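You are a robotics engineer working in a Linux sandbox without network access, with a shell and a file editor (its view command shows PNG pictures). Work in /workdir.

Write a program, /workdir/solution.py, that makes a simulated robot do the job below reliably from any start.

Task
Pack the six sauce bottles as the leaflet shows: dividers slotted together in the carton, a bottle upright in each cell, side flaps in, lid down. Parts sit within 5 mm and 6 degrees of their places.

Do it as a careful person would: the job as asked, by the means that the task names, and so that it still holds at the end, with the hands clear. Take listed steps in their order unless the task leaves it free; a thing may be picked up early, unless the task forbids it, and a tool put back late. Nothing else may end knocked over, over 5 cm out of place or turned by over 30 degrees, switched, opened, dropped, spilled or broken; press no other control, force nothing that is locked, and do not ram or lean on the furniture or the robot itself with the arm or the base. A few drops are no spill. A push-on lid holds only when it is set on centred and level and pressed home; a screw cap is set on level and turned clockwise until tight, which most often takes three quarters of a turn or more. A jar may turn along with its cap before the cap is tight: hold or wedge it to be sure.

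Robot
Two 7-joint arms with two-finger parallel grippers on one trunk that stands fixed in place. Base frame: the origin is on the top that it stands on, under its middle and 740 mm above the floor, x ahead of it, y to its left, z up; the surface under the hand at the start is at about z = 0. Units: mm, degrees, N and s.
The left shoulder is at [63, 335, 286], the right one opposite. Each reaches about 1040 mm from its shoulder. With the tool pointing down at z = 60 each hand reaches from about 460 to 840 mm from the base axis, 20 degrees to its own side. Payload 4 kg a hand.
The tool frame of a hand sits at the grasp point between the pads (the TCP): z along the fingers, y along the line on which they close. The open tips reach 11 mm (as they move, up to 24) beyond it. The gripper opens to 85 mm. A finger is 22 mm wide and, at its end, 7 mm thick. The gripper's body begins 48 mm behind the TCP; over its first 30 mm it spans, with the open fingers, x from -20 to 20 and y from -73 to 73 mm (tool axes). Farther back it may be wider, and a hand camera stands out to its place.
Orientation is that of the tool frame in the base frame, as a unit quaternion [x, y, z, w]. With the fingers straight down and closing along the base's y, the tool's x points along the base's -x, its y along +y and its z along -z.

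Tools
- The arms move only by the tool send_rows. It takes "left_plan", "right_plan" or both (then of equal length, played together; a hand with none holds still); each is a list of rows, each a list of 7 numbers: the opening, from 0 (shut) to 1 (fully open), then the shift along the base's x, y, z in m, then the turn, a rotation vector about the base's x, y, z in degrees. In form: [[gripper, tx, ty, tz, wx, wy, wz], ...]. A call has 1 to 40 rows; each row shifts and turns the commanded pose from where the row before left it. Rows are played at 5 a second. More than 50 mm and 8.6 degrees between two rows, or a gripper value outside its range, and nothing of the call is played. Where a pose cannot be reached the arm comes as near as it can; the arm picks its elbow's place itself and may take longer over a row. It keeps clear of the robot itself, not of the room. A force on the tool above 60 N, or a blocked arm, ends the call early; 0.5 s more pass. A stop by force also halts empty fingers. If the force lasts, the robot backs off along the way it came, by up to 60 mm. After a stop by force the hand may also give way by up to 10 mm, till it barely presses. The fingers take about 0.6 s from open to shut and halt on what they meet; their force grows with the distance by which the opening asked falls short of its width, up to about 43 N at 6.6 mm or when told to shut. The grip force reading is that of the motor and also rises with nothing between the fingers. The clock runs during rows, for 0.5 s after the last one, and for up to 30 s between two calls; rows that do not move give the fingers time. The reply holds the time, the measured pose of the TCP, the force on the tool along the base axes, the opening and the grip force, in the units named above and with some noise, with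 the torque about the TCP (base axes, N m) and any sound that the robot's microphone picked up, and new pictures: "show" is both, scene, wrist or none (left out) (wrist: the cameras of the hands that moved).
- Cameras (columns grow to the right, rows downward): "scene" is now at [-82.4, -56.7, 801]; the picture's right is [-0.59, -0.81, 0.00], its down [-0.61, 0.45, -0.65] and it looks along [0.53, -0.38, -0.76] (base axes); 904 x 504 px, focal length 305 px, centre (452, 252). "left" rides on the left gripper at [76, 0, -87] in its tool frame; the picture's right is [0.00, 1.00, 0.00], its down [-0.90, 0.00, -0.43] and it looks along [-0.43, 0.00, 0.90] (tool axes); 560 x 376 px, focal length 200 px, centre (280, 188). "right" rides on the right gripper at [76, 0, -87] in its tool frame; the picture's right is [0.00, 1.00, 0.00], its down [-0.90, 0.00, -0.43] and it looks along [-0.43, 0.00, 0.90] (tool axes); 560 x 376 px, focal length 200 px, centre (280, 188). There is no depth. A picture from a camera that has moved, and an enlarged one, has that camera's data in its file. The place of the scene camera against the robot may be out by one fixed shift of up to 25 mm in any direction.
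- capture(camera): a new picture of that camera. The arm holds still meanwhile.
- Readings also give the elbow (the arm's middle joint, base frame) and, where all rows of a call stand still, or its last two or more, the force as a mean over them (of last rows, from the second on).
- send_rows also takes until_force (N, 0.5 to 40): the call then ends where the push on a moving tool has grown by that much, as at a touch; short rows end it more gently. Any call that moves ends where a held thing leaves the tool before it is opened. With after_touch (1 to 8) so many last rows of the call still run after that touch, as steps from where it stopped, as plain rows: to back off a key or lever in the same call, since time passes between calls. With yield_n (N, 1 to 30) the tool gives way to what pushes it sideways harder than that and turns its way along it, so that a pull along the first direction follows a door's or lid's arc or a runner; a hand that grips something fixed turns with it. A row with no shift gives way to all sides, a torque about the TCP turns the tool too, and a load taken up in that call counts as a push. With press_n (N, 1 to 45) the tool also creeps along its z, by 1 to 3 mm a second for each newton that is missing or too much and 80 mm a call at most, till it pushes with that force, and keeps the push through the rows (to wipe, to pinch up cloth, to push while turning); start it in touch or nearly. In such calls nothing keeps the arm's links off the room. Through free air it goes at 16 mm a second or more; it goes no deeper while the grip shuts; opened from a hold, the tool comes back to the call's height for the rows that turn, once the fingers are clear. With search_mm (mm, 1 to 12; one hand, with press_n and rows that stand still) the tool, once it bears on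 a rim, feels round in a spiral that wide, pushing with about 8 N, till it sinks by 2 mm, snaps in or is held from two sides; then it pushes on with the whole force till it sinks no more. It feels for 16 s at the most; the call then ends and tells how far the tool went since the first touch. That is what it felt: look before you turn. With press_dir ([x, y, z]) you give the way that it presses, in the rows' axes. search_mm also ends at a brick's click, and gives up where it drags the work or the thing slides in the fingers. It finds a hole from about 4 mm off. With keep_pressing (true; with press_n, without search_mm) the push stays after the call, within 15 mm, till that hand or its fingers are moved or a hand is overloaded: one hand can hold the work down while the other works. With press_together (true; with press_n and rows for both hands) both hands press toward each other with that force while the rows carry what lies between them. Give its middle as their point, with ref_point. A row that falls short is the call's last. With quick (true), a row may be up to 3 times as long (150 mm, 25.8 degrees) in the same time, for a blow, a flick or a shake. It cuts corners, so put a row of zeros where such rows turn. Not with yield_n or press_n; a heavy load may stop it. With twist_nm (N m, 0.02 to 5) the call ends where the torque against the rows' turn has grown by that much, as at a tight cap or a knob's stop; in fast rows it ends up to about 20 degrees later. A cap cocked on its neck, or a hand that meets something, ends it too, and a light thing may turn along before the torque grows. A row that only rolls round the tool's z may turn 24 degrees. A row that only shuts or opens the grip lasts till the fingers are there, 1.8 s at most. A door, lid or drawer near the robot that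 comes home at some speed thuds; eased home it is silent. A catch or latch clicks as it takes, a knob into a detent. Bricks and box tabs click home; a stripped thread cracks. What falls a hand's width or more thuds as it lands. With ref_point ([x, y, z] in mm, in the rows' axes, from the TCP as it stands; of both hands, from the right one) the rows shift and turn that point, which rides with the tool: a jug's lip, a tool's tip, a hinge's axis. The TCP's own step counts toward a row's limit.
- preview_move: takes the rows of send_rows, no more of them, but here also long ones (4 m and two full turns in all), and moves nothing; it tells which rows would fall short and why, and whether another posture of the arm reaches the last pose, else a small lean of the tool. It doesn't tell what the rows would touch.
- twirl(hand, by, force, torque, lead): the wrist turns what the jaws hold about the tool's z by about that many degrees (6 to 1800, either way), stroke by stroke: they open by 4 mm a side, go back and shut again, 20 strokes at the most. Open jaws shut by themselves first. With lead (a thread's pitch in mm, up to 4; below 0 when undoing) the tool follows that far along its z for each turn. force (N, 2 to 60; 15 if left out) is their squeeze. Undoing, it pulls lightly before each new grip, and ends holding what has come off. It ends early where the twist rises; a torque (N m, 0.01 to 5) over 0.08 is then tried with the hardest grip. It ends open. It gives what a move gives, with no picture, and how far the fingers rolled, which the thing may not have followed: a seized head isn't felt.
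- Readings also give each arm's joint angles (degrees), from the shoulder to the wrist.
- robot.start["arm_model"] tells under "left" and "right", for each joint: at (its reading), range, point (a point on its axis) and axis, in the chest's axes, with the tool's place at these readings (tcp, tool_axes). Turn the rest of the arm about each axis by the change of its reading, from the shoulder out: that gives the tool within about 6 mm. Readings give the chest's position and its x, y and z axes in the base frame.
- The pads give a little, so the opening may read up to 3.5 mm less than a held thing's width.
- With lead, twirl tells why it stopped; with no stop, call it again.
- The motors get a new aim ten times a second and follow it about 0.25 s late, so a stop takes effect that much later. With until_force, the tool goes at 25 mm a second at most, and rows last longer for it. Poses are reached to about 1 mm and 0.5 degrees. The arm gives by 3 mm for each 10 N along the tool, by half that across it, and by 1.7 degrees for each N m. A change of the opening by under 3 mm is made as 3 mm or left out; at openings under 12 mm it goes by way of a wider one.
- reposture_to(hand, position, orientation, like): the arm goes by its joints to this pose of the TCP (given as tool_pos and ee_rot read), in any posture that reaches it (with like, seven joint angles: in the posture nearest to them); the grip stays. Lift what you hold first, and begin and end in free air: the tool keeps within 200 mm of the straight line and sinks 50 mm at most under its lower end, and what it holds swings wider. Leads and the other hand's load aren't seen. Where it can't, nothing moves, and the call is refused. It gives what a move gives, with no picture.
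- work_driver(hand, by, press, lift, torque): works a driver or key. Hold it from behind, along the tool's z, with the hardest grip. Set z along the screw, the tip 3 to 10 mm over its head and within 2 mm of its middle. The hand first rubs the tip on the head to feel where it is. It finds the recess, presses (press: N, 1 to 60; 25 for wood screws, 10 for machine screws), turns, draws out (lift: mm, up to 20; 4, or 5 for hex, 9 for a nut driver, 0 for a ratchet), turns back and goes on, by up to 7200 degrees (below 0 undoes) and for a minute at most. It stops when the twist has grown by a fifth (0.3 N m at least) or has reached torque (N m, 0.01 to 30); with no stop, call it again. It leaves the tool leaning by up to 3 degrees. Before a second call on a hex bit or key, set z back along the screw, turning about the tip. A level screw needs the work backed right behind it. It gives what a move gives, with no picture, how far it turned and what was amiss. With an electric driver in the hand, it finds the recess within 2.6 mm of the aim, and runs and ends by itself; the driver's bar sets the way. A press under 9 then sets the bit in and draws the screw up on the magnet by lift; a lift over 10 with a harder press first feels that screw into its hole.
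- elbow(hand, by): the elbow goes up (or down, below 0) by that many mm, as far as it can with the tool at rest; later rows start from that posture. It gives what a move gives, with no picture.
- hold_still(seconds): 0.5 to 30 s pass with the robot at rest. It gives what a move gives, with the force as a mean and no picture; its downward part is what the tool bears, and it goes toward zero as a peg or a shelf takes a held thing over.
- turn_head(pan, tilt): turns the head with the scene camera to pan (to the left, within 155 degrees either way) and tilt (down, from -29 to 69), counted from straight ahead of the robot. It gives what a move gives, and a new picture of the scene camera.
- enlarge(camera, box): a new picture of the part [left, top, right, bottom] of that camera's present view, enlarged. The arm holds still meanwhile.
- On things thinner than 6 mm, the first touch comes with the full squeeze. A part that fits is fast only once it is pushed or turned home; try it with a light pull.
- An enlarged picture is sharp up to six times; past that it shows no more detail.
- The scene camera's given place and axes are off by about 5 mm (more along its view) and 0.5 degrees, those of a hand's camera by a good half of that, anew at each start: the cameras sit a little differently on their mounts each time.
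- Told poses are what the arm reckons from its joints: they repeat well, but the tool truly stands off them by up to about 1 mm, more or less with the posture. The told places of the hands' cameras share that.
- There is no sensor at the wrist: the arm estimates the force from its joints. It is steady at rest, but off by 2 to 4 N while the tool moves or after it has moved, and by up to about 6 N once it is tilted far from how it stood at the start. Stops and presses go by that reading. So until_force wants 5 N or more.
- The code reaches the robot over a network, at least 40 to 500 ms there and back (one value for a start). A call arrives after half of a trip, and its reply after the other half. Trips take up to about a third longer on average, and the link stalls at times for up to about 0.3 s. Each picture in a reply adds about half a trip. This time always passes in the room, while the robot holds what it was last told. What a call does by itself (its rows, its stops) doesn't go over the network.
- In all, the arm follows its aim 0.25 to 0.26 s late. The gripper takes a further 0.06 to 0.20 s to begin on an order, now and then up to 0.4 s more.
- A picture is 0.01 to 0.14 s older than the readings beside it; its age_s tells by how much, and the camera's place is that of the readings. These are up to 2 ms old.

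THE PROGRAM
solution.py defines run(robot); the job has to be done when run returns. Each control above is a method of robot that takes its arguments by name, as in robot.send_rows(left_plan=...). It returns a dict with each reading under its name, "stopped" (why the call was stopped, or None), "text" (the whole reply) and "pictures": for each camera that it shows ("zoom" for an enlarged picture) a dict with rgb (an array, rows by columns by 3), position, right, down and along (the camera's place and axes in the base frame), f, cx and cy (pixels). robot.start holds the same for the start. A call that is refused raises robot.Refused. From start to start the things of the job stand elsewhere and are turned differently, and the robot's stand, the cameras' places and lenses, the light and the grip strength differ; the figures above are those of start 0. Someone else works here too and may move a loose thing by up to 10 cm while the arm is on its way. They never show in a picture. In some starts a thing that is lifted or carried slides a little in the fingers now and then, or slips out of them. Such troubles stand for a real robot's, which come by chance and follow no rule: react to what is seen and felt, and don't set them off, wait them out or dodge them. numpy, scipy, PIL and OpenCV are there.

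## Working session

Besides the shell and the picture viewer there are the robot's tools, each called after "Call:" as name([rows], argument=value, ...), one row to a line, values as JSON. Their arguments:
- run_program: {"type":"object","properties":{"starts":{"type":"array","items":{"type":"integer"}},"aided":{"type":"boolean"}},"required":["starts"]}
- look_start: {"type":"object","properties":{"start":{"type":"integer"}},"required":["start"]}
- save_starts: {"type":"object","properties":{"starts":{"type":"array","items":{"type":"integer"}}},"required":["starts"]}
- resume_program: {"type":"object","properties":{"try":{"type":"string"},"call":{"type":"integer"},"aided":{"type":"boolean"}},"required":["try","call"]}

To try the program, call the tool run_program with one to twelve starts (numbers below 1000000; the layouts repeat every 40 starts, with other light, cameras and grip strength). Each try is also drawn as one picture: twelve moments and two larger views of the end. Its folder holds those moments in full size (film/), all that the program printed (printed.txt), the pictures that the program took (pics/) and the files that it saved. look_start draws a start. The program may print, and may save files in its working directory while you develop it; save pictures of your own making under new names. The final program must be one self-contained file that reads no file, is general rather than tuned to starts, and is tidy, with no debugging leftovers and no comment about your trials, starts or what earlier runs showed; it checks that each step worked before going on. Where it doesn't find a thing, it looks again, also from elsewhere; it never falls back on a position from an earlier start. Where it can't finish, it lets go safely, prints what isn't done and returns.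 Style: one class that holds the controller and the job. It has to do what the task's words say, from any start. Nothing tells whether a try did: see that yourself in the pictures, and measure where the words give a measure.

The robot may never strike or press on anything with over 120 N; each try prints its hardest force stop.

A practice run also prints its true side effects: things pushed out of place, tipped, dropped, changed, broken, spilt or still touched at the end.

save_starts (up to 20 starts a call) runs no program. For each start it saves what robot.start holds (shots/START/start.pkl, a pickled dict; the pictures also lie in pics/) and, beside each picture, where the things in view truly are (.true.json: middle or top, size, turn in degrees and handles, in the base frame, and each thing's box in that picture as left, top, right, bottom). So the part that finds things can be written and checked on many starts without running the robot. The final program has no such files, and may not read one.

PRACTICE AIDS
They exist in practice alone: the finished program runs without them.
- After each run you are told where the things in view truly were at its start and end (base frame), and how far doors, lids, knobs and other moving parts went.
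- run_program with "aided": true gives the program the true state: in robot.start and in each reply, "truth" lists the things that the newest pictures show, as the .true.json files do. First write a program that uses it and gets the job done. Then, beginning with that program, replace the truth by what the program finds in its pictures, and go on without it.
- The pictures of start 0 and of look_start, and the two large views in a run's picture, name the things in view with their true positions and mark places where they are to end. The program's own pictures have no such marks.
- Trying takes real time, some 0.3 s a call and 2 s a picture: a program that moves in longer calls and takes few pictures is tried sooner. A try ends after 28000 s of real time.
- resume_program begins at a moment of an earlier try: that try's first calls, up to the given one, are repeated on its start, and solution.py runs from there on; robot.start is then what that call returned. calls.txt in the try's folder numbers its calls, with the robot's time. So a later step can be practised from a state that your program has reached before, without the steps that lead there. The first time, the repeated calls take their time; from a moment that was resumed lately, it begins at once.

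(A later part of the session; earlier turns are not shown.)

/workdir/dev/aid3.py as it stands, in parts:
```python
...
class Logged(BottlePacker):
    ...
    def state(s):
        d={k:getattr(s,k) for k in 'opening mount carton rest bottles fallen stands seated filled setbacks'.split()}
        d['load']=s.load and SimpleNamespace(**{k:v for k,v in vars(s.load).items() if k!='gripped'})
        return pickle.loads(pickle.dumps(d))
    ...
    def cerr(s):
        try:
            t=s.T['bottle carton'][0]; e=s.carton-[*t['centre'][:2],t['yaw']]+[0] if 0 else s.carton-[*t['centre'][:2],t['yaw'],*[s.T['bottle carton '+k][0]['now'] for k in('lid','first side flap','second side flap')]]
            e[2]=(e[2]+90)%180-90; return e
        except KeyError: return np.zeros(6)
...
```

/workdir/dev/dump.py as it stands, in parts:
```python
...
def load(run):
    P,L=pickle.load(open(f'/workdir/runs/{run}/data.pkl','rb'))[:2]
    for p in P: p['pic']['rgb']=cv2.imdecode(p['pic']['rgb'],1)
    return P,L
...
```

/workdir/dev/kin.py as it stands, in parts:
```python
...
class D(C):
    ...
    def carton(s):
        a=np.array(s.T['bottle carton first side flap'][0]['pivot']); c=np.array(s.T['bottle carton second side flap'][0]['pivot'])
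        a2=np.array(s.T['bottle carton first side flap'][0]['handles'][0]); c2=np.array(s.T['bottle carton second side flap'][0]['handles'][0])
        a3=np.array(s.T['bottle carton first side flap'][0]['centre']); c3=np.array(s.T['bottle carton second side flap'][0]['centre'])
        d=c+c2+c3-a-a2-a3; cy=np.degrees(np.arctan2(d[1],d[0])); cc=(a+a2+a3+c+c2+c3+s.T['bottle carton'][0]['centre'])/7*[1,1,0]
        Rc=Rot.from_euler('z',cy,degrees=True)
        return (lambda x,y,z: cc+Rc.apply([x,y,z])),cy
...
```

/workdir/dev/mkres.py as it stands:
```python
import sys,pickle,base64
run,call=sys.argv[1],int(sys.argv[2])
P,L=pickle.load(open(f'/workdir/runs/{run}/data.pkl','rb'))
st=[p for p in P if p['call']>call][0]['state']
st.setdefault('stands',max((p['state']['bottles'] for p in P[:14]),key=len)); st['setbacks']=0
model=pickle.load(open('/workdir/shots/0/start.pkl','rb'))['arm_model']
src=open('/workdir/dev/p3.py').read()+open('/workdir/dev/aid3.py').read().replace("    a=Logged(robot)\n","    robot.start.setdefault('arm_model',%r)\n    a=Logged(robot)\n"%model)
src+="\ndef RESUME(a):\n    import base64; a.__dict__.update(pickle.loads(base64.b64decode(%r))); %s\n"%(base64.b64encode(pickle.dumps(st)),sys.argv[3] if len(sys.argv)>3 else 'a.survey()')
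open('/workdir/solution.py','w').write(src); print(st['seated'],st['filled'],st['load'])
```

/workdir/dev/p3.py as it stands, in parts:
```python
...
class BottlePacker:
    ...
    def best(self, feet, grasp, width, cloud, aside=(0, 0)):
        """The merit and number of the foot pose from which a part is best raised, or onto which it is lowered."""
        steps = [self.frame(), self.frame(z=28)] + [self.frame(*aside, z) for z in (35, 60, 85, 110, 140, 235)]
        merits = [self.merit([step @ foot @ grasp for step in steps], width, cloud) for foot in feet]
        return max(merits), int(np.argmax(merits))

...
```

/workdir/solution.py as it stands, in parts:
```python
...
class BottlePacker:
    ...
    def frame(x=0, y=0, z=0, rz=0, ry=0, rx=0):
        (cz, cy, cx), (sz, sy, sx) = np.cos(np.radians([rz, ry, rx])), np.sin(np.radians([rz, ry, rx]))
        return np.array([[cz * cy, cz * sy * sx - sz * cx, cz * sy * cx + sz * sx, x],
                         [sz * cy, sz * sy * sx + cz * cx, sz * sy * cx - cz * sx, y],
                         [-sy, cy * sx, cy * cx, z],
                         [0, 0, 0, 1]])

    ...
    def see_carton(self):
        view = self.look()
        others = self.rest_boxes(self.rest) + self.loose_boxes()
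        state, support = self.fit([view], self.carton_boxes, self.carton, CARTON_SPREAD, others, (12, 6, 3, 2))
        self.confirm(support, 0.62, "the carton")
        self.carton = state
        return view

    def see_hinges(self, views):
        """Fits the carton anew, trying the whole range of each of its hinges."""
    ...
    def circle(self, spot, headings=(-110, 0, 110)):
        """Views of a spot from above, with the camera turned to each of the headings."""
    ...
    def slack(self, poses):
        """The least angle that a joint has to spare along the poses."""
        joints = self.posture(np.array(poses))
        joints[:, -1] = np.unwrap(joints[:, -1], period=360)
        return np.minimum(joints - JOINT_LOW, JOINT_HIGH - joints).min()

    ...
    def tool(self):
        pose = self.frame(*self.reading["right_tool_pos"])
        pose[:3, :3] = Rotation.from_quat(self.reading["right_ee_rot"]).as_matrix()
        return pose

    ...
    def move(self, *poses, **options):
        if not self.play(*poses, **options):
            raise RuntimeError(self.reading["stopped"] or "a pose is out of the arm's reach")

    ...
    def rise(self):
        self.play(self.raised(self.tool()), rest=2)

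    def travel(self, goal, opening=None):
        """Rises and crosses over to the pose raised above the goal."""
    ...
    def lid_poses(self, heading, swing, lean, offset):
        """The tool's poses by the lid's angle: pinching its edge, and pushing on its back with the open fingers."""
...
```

```bash
cd /workdir && grep -n "" runs/028_start211/calls.txt | sed -n 340,353p; cat > dev/flex1.py <<'E'

def flex(a):
    lid=lambda: a.T['bottle carton lid'][0]['now']
    pin,push=max((a.lid_poses(h,0,0,0) for h in (0,180)),key=lambda p:a.slack([p[0](90)]))
    def at(angle):
        p=pin(90+0.3*(angle-90)); p[:3,3]=pin(angle)[:3,3]; return p
    a.travel(at(112),opening=40); a.see_carton(); a.move(at(112),speed=50)
    now=112
    for goal in (150,80,150,80,150,80,150,80,150,80):
        a.move(*[at(x) for x in np.linspace(now,goal,8)[1:]],speed=60,rest=2); held=lid()
        a.reading=a.robot.hold_still(seconds=2); held2=lid()
        out=[]
        now=goal
        for k in range(4):
            now+=12*np.sign(115-goal); a.move(at(now),speed=30,rest=2); out.append(lid())
            if len(out)>1 and abs(out[-1]-out[-2])<3: break
        print(goal,'held',held,held2,'released',out,a.reading['right_wrist_force'],a.cerr()[:3])
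    a.rise(); a.see_hinges(a.circle(a.carton[:2],[0])); print('free',lid(),a.carton)
E
python dev/mkres.py 028_start211 345 "a.offsets={c:np.zeros(2) for c in CELLS}; a.carton[4:]=36; flex(a)" && cat dev/flex1.py >> solution.py
```

```text
340:340 734.9 s hold_still
341:341 736.7 s send_rows
342:342 738.6 s send_rows
343:343 742.9 s reposture_to
344:344 744.1 s send_rows
345:345 744.3 s capture
346:346 750.4 s reposture_to
347:347 751.6 s send_rows
348:348 751.7 s capture
349:349 755.3 s send_rows
350:350 757.6 s send_rows
351:351 758.6 s send_rows
352:352 759.6 s send_rows
353:353 760.7 s send_rows
3 [(0, 29), (0, -29), (-58, -29), (58, -29), (-58, 29), (58, 29)] None
```

Call:
resume_program(try="028_start211", call=345, aided=true)

```text
start 211: the program crashed; ended at 754 s after 5 calls; force stops 0; side effects: none; picture: runs/030_start211/film.png
truly, at the start (base frame, mm): bottle carton middle [310.0, -325.0, 57.0], turned 84.0 degrees; long divider middle [427.0, -594.0, 50.0], turned 179.0 degrees; short divider middle [428.0, -549.0, 50.0], turned 179.0 degrees; short divider middle [429.0, -504.0, 50.0], turned 179.0 degrees; sauce bottle middle [493.0, -80.0, 52.0], turned -62.0 degrees; sauce bottle middle [458.0, -355.0, 52.0], turned 38.0 degrees; sauce bottle middle [242.0, -488.0, 52.0], turned 127.0 degrees; sauce bottle middle [244.0, 46.0, 52.0], turned -42.0 degrees; sauce bottle middle [489.0, -268.0, 52.0], turned 112.0 degrees; sauce bottle middle [51.0, -183.0, 52.0], turned 161.0 degrees; bottle carton first side flap middle [300.0, -422.0, 132.0], turned to 118.0 degrees (shut 0.0, open 170.0); bottle carton second side flap middle [320.0, -228.0, 132.0], turned to 118.0 degrees (shut 0.0, open 170.0); divider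 rest middle [428.0, -549.0, 12.0], turned 89.0 degrees; bottle carton lid middle [230.0, -317.0, 169.0], turned to 112.0 degrees (shut 0.0, open 170.0); leaflet middle [68.0, -627.0, 133.0], turned 91.0 degrees; orange t-shirt middle [290.0, 236.0, 28.0], its own corners (two of the hem, then the upper outer ends) [[353.0, 218.0, 2.0], [324.0, 305.0, 2.0], [294.0, 332.0, 1.0], [334.0, 154.0, 1.0]], the middle of its top edge [190.0, 257.0, 2.0], 20% lying open
truly, at the end (base frame, mm): bottle carton middle [312.0, -326.0, 57.0], turned 83.0 degrees; long divider middle [312.0, -326.0, 45.0], turned -97.0 degrees; short divider middle [308.0, -356.0, 45.0], turned 173.0 degrees; short divider middle [316.0, -297.0, 45.0], turned 173.0 degrees; sauce bottle middle [290.0, -264.0, 55.0], turned 112.0 degrees; sauce bottle middle [333.0, -389.0, 55.0], turned 60.0 degrees; sauce bottle middle [341.0, -330.0, 55.0], turned -128.0 degrees; sauce bottle middle [349.0, -270.0, 55.0], turned -167.0 degrees; sauce bottle middle [276.0, -380.0, 55.0], turned -124.0 degrees; sauce bottle middle [283.0, -322.0, 55.0], turned 79.0 degrees; bottle carton lid middle [230.0, -316.0, 168.0], turned to 114.7 degrees (shut 0.0, open 170.0); bottle carton first side flap middle [303.0, -394.0, 126.0], turned to 36.7 degrees (shut 0.0, open 170.0); bottle carton second side flap middle [320.0, -258.0, 126.0], turned to 36.8 degrees (shut 0.0, open 170.0); leaflet middle [68.0, -627.0, 133.0], turned 91.0 degrees; divider rest middle [428.0, -550.0, 12.0], turned 89.0 degrees
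truly, parts that move: bottle carton first side flap turns from 0 (shut) to 170 (open) degrees: 118 at the start, 1 to 118 on the way, 36.7 at the end; bottle carton second side flap turns from 0 (shut) to 170 (open) degrees: 118 at the start, 0.9 to 118.8 on the way, 36.8 at the end; bottle carton lid turns from 0 (shut) to 170 (open) degrees: 112 at the start, 112 to 114.7 on the way, 114.7 at the end
EsDjAE8lE5OTkr/////Sv////9LAHSUYolDMICDJcMiCARAm3VSFjBBu78CKJGFPIkVQMFd41BBgLW/5Jq0jLhGzr/GDMrLJQO/P5R0lGKMBmNhcnRvbpRoBWgISwCFlGgKh5RSlChLAUsGhZRoEolDMOQd+fO+e3NAvdBw1nRqdMBqfrdkqq5UQCaS4h1xLlxAoNc8QrV8OkCEzdm6Ohk/QJR0lGKMBHJlc3SUaAVoCEsAhZRoCoeUUpQoSwFLBIWUaBKJQyBOwH3LMNJ6QOFWWoKEL4HANw53BTplZkAAAAAAAAAAAJR0lGKMB2JvdHRsZXOUXZSMBmZhbGxlbpRdlIwGc3RhbmRzlF2UKGgFaAhLAIWUaAqHlFKUKEsBSwKFlGgSiUMQiIjiwcbKSkDbUnpkdd1mwJR0lGJoBWgISwCFlGgKh5RSlChLAUsChZRoEolDEISaUH7Jcm5AG/t9RBh3fsCUdJRiaAVoCEsAhZRoCoeUUpQoSwFLAoWUaBKJQxBcHhOIaXR+QOnbu4yNqXDAlHSUYmgFaAhLAIWUaAqHlFKUKEsBSwKFlGgSiUMQaDrJobSOfEACcoCVDh52wJR0lGJoBWgISwCFlGgKh5RSlChLAUsChZRoEolDEOlHnbHinn5AEjEwDKfAU8CUdJRiaAVoCEsAhZRoCoeUUpQoSwFLAoWUaBKJQxCgBwgfqaduQEhsmB9QoEZAlHSUYmWMBnNlYXRlZJRLA4wGZmlsbGVklF2UKEsASx2GlEsASuP///+GlErG////SuP///+GlEs6SuP///+GlErG////Sx2GlEs6Sx2GlGWMCHNldGJhY2tzlEsAjARsb2FklE51Lg=='))); a.offsets={c:np.zeros(2) for c in CELLS}; a.carton[4:]=36; flex(a)
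                                                                                                                                                                                                                                                                                                                                                                                                                                                                                                                                                                                                                                                                                                                                                                                                                                                                                                                                                                                                                                                                                                                                                                                                                              ~~~~^^^
  File "solution.py", line 1220, in flex
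    a.move(*[at(x) for x in np.linspace(now,goal,8)[1:]],speed=60,rest=2); held=lid()
    ~~~~~~^^^^^^^^^^^^^^^^^^^^^^^^^^^^^^^^^^^^^^^^^^^^^^^^^^^^^^^^^^^^^^^
  File "solution.py", line 699, in move
    raise RuntimeError(self.reading["stopped"] or "a pose is out of the arm's reach")
RuntimeError: a pose is out of the arm's reach
```

```bash
cd /workdir && python - <<'E'
s=open('dev/mkres.py').read()
s=s.replace('''src+="\\ndef RESUME(a):\\n    import base64; a.__dict__.update(pickle.loads(base64.b64decode(%r))); %s\\n"''','''src+="\\ndef RESUME(a):\\n    import base64; a.__dict__.update(pickle.loads(base64.b64decode(%r)))\\n    %s\\n"''')
open('dev/mkres.py','w').write(s)
s=open('dev/aid3.py').read()
s=s.replace("filled setbacks'.split()","filled setbacks offsets jostled'.split()")
open('dev/aid3.py','w').write(s)
s=open('dev/flex1.py').read()
s=s.replace('''    pin,push=max((a.lid_poses(h,0,0,0) for h in (0,180)),key=lambda p:a.slack([p[0](90)]))
    def at(angle):
        p=pin(90+0.3*(angle-90)); p[:3,3]=pin(angle)[:3,3]; return p
''','''    def mk(h,sw,k):
        pin=a.lid_poses(h,sw,0,0)[0]
        def at(angle):
            p=pin(k); p[:3,3]=pin(angle)[:3,3]; return p
        return at
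    ch=max(itertools.product((0,180),(0,-15,15),(90,80,100)),key=lambda c:min(8,a.slack([mk(*c)(x) for x in (80,115,150)]))); at=mk(*ch); print(ch,a.slack([at(x) for x in (80,115,150)]))
''')
open('dev/flex1.py','w').write(s)
E
python dev/mkres.py 028_start211 345 "a.offsets={c:np.zeros(2) for c in CELLS}; a.carton[4:]=36; flex(a)" && cat dev/flex1.py >> solution.py
```

```text
3 [(0, 29), (0, -29), (-58, -29), (58, -29), (-58, 29), (58, 29)] None
```

Call:
resume_program(try="028_start211", call=345, aided=true)

```text
start 211: the program ran to its end; ended at 972 s after 103 calls; force stops 0; side effects: none; picture: runs/031_start211/film.png
truly, at the start (base frame, mm): bottle carton middle [310.0, -325.0, 57.0], turned 84.0 degrees; long divider middle [427.0, -594.0, 50.0], turned 179.0 degrees; short divider middle [428.0, -549.0, 50.0], turned 179.0 degrees; short divider middle [429.0, -504.0, 50.0], turned 179.0 degrees; sauce bottle middle [493.0, -80.0, 52.0], turned -62.0 degrees; sauce bottle middle [458.0, -355.0, 52.0], turned 38.0 degrees; sauce bottle middle [242.0, -488.0, 52.0], turned 127.0 degrees; sauce bottle middle [244.0, 46.0, 52.0], turned -42.0 degrees; sauce bottle middle [489.0, -268.0, 52.0], turned 112.0 degrees; sauce bottle middle [51.0, -183.0, 52.0], turned 161.0 degrees; bottle carton first side flap middle [300.0, -422.0, 132.0], turned to 118.0 degrees (shut 0.0, open 170.0); bottle carton second side flap middle [320.0, -228.0, 132.0], turned to 118.0 degrees (shut 0.0, open 170.0); divider rest middle [428.0, -549.0, 12.0], turned 89.0 degrees; bottle carton lid middle [230.0, -317.0, 169.0], turned to 112.0 degrees (shut 0.0, open 170.0); leaflet middle [68.0, -627.0, 133.0], turned 91.0 degrees; orange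 t-shirt middle [290.0, 236.0, 28.0], its own corners (two of the hem, then the upper outer ends) [[353.0, 218.0, 2.0], [324.0, 305.0, 2.0], [294.0, 332.0, 1.0], [334.0, 154.0, 1.0]], the middle of its top edge [190.0, 257.0, 2.0], 20% lying open
truly, at the end (base frame, mm): bottle carton middle [343.0, -326.0, 57.0], turned 79.0 degrees; sauce bottle middle [372.0, -332.0, 55.0], turned -132.0 degrees; sauce bottle middle [385.0, -273.0, 55.0], turned -171.0 degrees; bottle carton lid middle [341.0, -326.0, 132.0], turned to 16.1 degrees (shut 0.0, open 170.0); bottle carton first side flap middle [331.0, -389.0, 113.0], turned to 1.7 degrees (shut 0.0, open 170.0); bottle carton second side flap middle [356.0, -263.0, 113.0], turned to 1.7 degrees (shut 0.0, open 170.0)
truly, parts that move: bottle carton first side flap turns from 0 (shut) to 170 (open) degrees: 118 at the start, 0.5 to 118 on the way, 1.7 at the end; bottle carton second side flap turns from 0 (shut) to 170 (open) degrees: 118 at the start, 0.5 to 118 on the way, 1.7 at the end; bottle carton lid turns from 0 (shut) to 170 (open) degrees: 112 at the start, -0 to 165.6 on the way, 16.1 at the end
(0, 15, 80) 2.084400814068829
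150 held 162.2 162.2 released [150.7, 142.4, 129.1, 117.8] [-0.5, 1.6, 0.1] [-14.8   1.7  -0.2]
80 held 96.3 96.3 released [107.3, 118.6, 124.1, 139.4] [2.5, 1.8, 0.9] [-14.8   1.7  -0.2]
150 held 165.6 165.5 released [151.6, 149.0] [-0.4, 1.0, -1.3] [-14.8   1.7  -0.2]
80 held 149.0 149.0 released [149.0, 149.0] [2.8, 1.0, -0.4] [-14.8   1.7  -0.2]
150 held 165.3 165.2 released [151.9, 151.0] [0.9, 0.7, -0.9] [-14.8   1.7  -0.2]
80 held 151.0 151.0 released [151.0, 151.0] [3.2, 0.2, 0.5] [-14.8   1.7  -0.2]
150 held 165.0 165.0 released [152.0, 151.3] [1.1, 1.7, -2.2] [-14.8   1.7  -0.2]
80 held 151.3 151.3 released [151.3, 151.3] [1.5, 1.2, 0.3] [-14.8   1.7  -0.2]
150 held 165.2 165.2 released [151.6, 151.6] [1.1, 0.6, -0.8] [-14.8   1.7  -0.2]
80 held 151.6 151.6 released [151.6, 151.6] [2.1, -0.1, 1.9] [-14.8   1.7  -0.2]
free 151.6 [ 325.7 -328.    83.   151.8   31.7   32.5]
Packed. The lid was pressed flat; its crease has sprung back by 15 degrees.
```

```bash
cd /workdir/dev && cat off.py && cat > t4.py <<'E'
import pickle,glob,itertools,numpy as np
from off import at
for f in sorted(glob.glob('../runs/02[58]_*/data.pkl')):
    P,L=pickle.load(open(f,'rb'))
    ps=[p for p in P if 'close_lid' in p['kind']]
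    if not ps: continue
    a,v=at(ps[0]); best=[]
    for h,sw in itertools.product((0,180),(0,-15,15,-30,30)):
        pin=a.lid_poses(h,sw,0,0)[0]
        ok=[x for x in range(20,171,5) if a.slack([pin(x)])>2]
        best.append((len(ok),h,sw,ok[:1],ok[-1:]))
    print(f.split('/')[2],ps[0]['call'],[p['call'] for p in P if 'fold_flap' in p['kind']][:1],a.carton[:3].round(),max(best))
E
OMP_NUM_THREADS=1 python t4.py
```

```text
import sys,pickle,importlib,os; sys.path.insert(0,'/workdir/dev')
import numpy as np,cv2
M=importlib.import_module(os.environ.get('MOD','p3'))
np.set_printoptions(precision=1,suppress=True,linewidth=200)
class R:
    Refused=KeyError
    def capture(s,camera):
        p=dict(s.pic)
        if p['rgb'].ndim<3: p['rgb']=cv2.imdecode(p['rgb'],1)
        return {'pictures':{'right':p}}
def at(p,b=None):
    if b is None:
        b=M.BottlePacker.__new__(M.BottlePacker); b.robot=R(); b.shoulder=np.array([63.,-335,286]); b.left_shoulder=np.array([63.,335,286]); b.fallen=[]; b.stands=[]
    b.__dict__.update(pickle.loads(pickle.dumps(p['state']))); b.reading=p['reading']; b.robot.pic=p['pic']
    return b,b.look()
025_start129 315 [254] [225.  70. 349.] (19, 180, 30, [20], [110])
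025_start130 318 [257] [ 280. -390.  260.] (16, 180, 30, [65], [140])
025_start136 313 [249] [ 429. -543.  252.] (19, 180, 30, [20], [110])
025_start137 355 [293] [ 247. -379.  275.] (18, 180, 30, [60], [145])
025_start138 314 [256] [ 283. -132.   72.] (21, 180, 30, [30], [130])
025_start139 316 [259] [ 236. -177.  289.] (16, 180, 30, [75], [150])
025_start140 328 [267] [ 251. -344.  270.] (17, 180, 30, [70], [150])
025_start154 351 [290] [ 476. -279.  219.] (26, 180, 15, [20], [145])
025_start158 572 [509] [ 298. -298.  254.] (24, 180, -30, [20], [135])
028_start201 447 [386] [ 334. -542.   69.] (24, 180, -30, [45], [170])
028_start202 559 [500] [ 304. -531.   77.] (27, 180, -30, [40], [170])
028_start204 692 [633] [ 315. -416.   98.] (29, 180, -30, [30], [170])
028_start211 391 [333] [ 312. -326.   83.] (18, 180, 30, [25], [110])
028_start212 546 [487] [ 253. -556.   90.] (31, 180, 0, [20], [170])
028_start213 492 [435] [ 391. -532.   84.] (24, 180, -30, [55], [170])
028_start214 498 [435] [ 424. -396.  155.] (31, 180, 30, [20], [170])
028_start215 853 [794] [ 445. -319.   54.] (27, 180, 0, [40], [170])
```

```bash
cd /workdir && sed -n 496,504p runs/028_start212/calls.txt; cat > dev/flex1.py <<'E'

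def flex(a):
    lid=lambda: a.T['bottle carton lid'][0]['now']
    pin,push=a.lid_poses(180,0,0,0)
    def go(x0,x1,**k): a.move(*[pin(x) for x in np.linspace(x0,x1,int(abs(x1-x0)/6)+2)[1:]],speed=70,rest=2,**k)
    a.travel(pin(115),opening=50); a.see_carton(); a.move(pin(115)@a.frame(z=-45),pin(115),speed=50)
    now=115
    for goal in (160,87)*7:
        a.move(opening=9,rest=3)
        go(now,goal); held=lid()
        now=goal+22*np.sign(115-goal); go(goal,now,opening=70)
        print(goal,'held',held,'spring %.1f'%(lid()-held),a.cerr()[:3])
    a.move(a.tool()@a.frame(z=-45)); a.rise(); a.see_hinges(a.circle(a.carton[:2],[0])); print('free',lid(),a.carton)
E
python dev/mkres.py 028_start212 499 "a.offsets={c:np.zeros(2) for c in CELLS}; a.carton[4:]=36; flex(a)" && cat dev/flex1.py >> solution.py
```

```text
496 1090.2 s send_rows
497 1093.5 s reposture_to
498 1094.7 s send_rows
499 1094.8 s capture
500 1098.1 s reposture_to
501 1099.3 s send_rows
502 1099.4 s capture
503 1103.1 s send_rows
504 1105.2 s send_rows
3 [(58, -29), (-58, -29), (58, 29), (-58, 29), (0, 29), (0, -29)] None
```

Call:
resume_program(try="028_start212", call=499, aided=true)

```text
start 212: the program crashed; ended at 1105 s after 6 calls; force stops 0; side effects: glass carton lid is still touched; parcel leaflet is still touched; picture: runs/032_start212/film.png
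truly, at the start (base frame, mm): bottle carton middle [255.0, -555.0, 57.0], turned 90.0 degrees; long divider middle [295.0, -817.0, 50.0], turned 167.0 degrees; short divider middle [306.0, -773.0, 50.0], turned 167.0 degrees; short divider middle [316.0, -729.0, 50.0], turned 167.0 degrees; sauce bottle middle [345.0, -309.0, 52.0], turned 175.0 degrees; sauce bottle middle [485.0, -436.0, 52.0], turned -124.0 degrees; sauce bottle middle [373.0, -141.0, 52.0], turned 86.0 degrees; sauce bottle middle [47.0, -225.0, 52.0], turned 3.0 degrees; sauce bottle middle [262.0, -299.0, 52.0], turned -15.0 degrees; sauce bottle middle [247.0, -392.0, 52.0], turned 155.0 degrees; bottle carton lid middle [175.0, -555.0, 169.0], turned to 112.0 degrees (shut 0.0, open 170.0); bottle carton first side flap middle [254.0, -653.0, 132.0], turned to 118.0 degrees (shut 0.0, open 170.0); bottle carton second side flap middle [255.0, -458.0, 132.0], turned to 118.0 degrees (shut 0.0, open 170.0); leaflet middle [-16.0, -663.0, 133.0], turned 91.0 degrees; divider rest middle [306.0, -773.0, 12.0], turned 77.0 degrees; orange t-shirt middle [290.0, 136.0, 28.0], its own corners (two of the hem, then the upper outer ends) [[353.0, 118.0, 2.0], [324.0, 205.0, 2.0], [294.0, 232.0, 1.0], [334.0, 54.0, 1.0]], the middle of its top edge [190.0, 157.0, 2.0], 20% lying open
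truly, at the end (base frame, mm): bottle carton middle [254.0, -556.0, 57.0], turned 90.0 degrees; long divider middle [254.0, -555.0, 45.0], turned 91.0 degrees; short divider middle [255.0, -585.0, 45.0], turned -179.0 degrees; short divider middle [254.0, -526.0, 45.0], turned -174.0 degrees; sauce bottle middle [284.0, -557.0, 55.0], turned 130.0 degrees; sauce bottle middle [225.0, -612.0, 55.0], turned -168.0 degrees; sauce bottle middle [285.0, -613.0, 55.0], turned -60.0 degrees; sauce bottle middle [225.0, -558.0, 55.0], turned -85.0 degrees; sauce bottle middle [281.0, -497.0, 55.0], turned -89.0 degrees; bottle carton lid middle [152.0, -557.0, 153.0], turned to 140.0 degrees (shut 0.0, open 170.0); bottle carton first side flap middle [255.0, -625.0, 126.0], turned to 36.7 degrees (shut 0.0, open 170.0); bottle carton second side flap middle [254.0, -488.0, 125.0], turned to 34.3 degrees (shut 0.0, open 170.0); leaflet middle [-17.0, -663.0, 133.0], turned 91.0 degrees; divider rest middle [306.0, -773.0, 12.0], turned 77.0 degrees
truly, parts that move: bottle carton lid turns from 0 (shut) to 170 (open) degrees: 112 at the start, 112 to 140 on the way, 140 at the end; bottle carton first side flap turns from 0 (shut) to 170 (open) degrees: 118 at the start, 0.6 to 118 on the way, 36.7 at the end; bottle carton second side flap turns from 0 (shut) to 170 (open) degrees: 118 at the start, 0.6 to 122.4 on the way, 34.3 at the end
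Traceback (most recent call last):
  File "solution.py", line 1205, in run
    if 'RESUME' in globals(): RESUME(a)
                              ~~~~~~^^^
  File "solution.py", line 1211, in RESUME
    a.offsets={c:np.zeros(2) for c in CELLS}; a.carton[4:]=36; flex(a)
                                                               ~~~~^^^
  File "solution.py", line 1221, in flex
    go(now,goal); held=lid()
    ~~^^^^^^^^^^
  File "solution.py", line 1216, in go
    def go(x0,x1,**k): a.move(*[pin(x) for x in np.linspace(x0,x1,int(abs(x1-x0)/6)+2)[1:]],speed=70,rest=2,**k)
                       ~~~~~~^^^^^^^^^^^^^^^^^^^^^^^^^^^^^^^^^^^^^^^^^^^^^^^^^^^^^^^^^^^^^^^^^^^^^^^^^^^^^^^^^^^
  File "solution.py", line 699, in move
    raise RuntimeError(self.reading["stopped"] or "a pose is out of the arm's reach")
RuntimeError: stopped in row 7 (right hand): the arm was blocked (hand on something outside); the commanded pose is now the measured one
```

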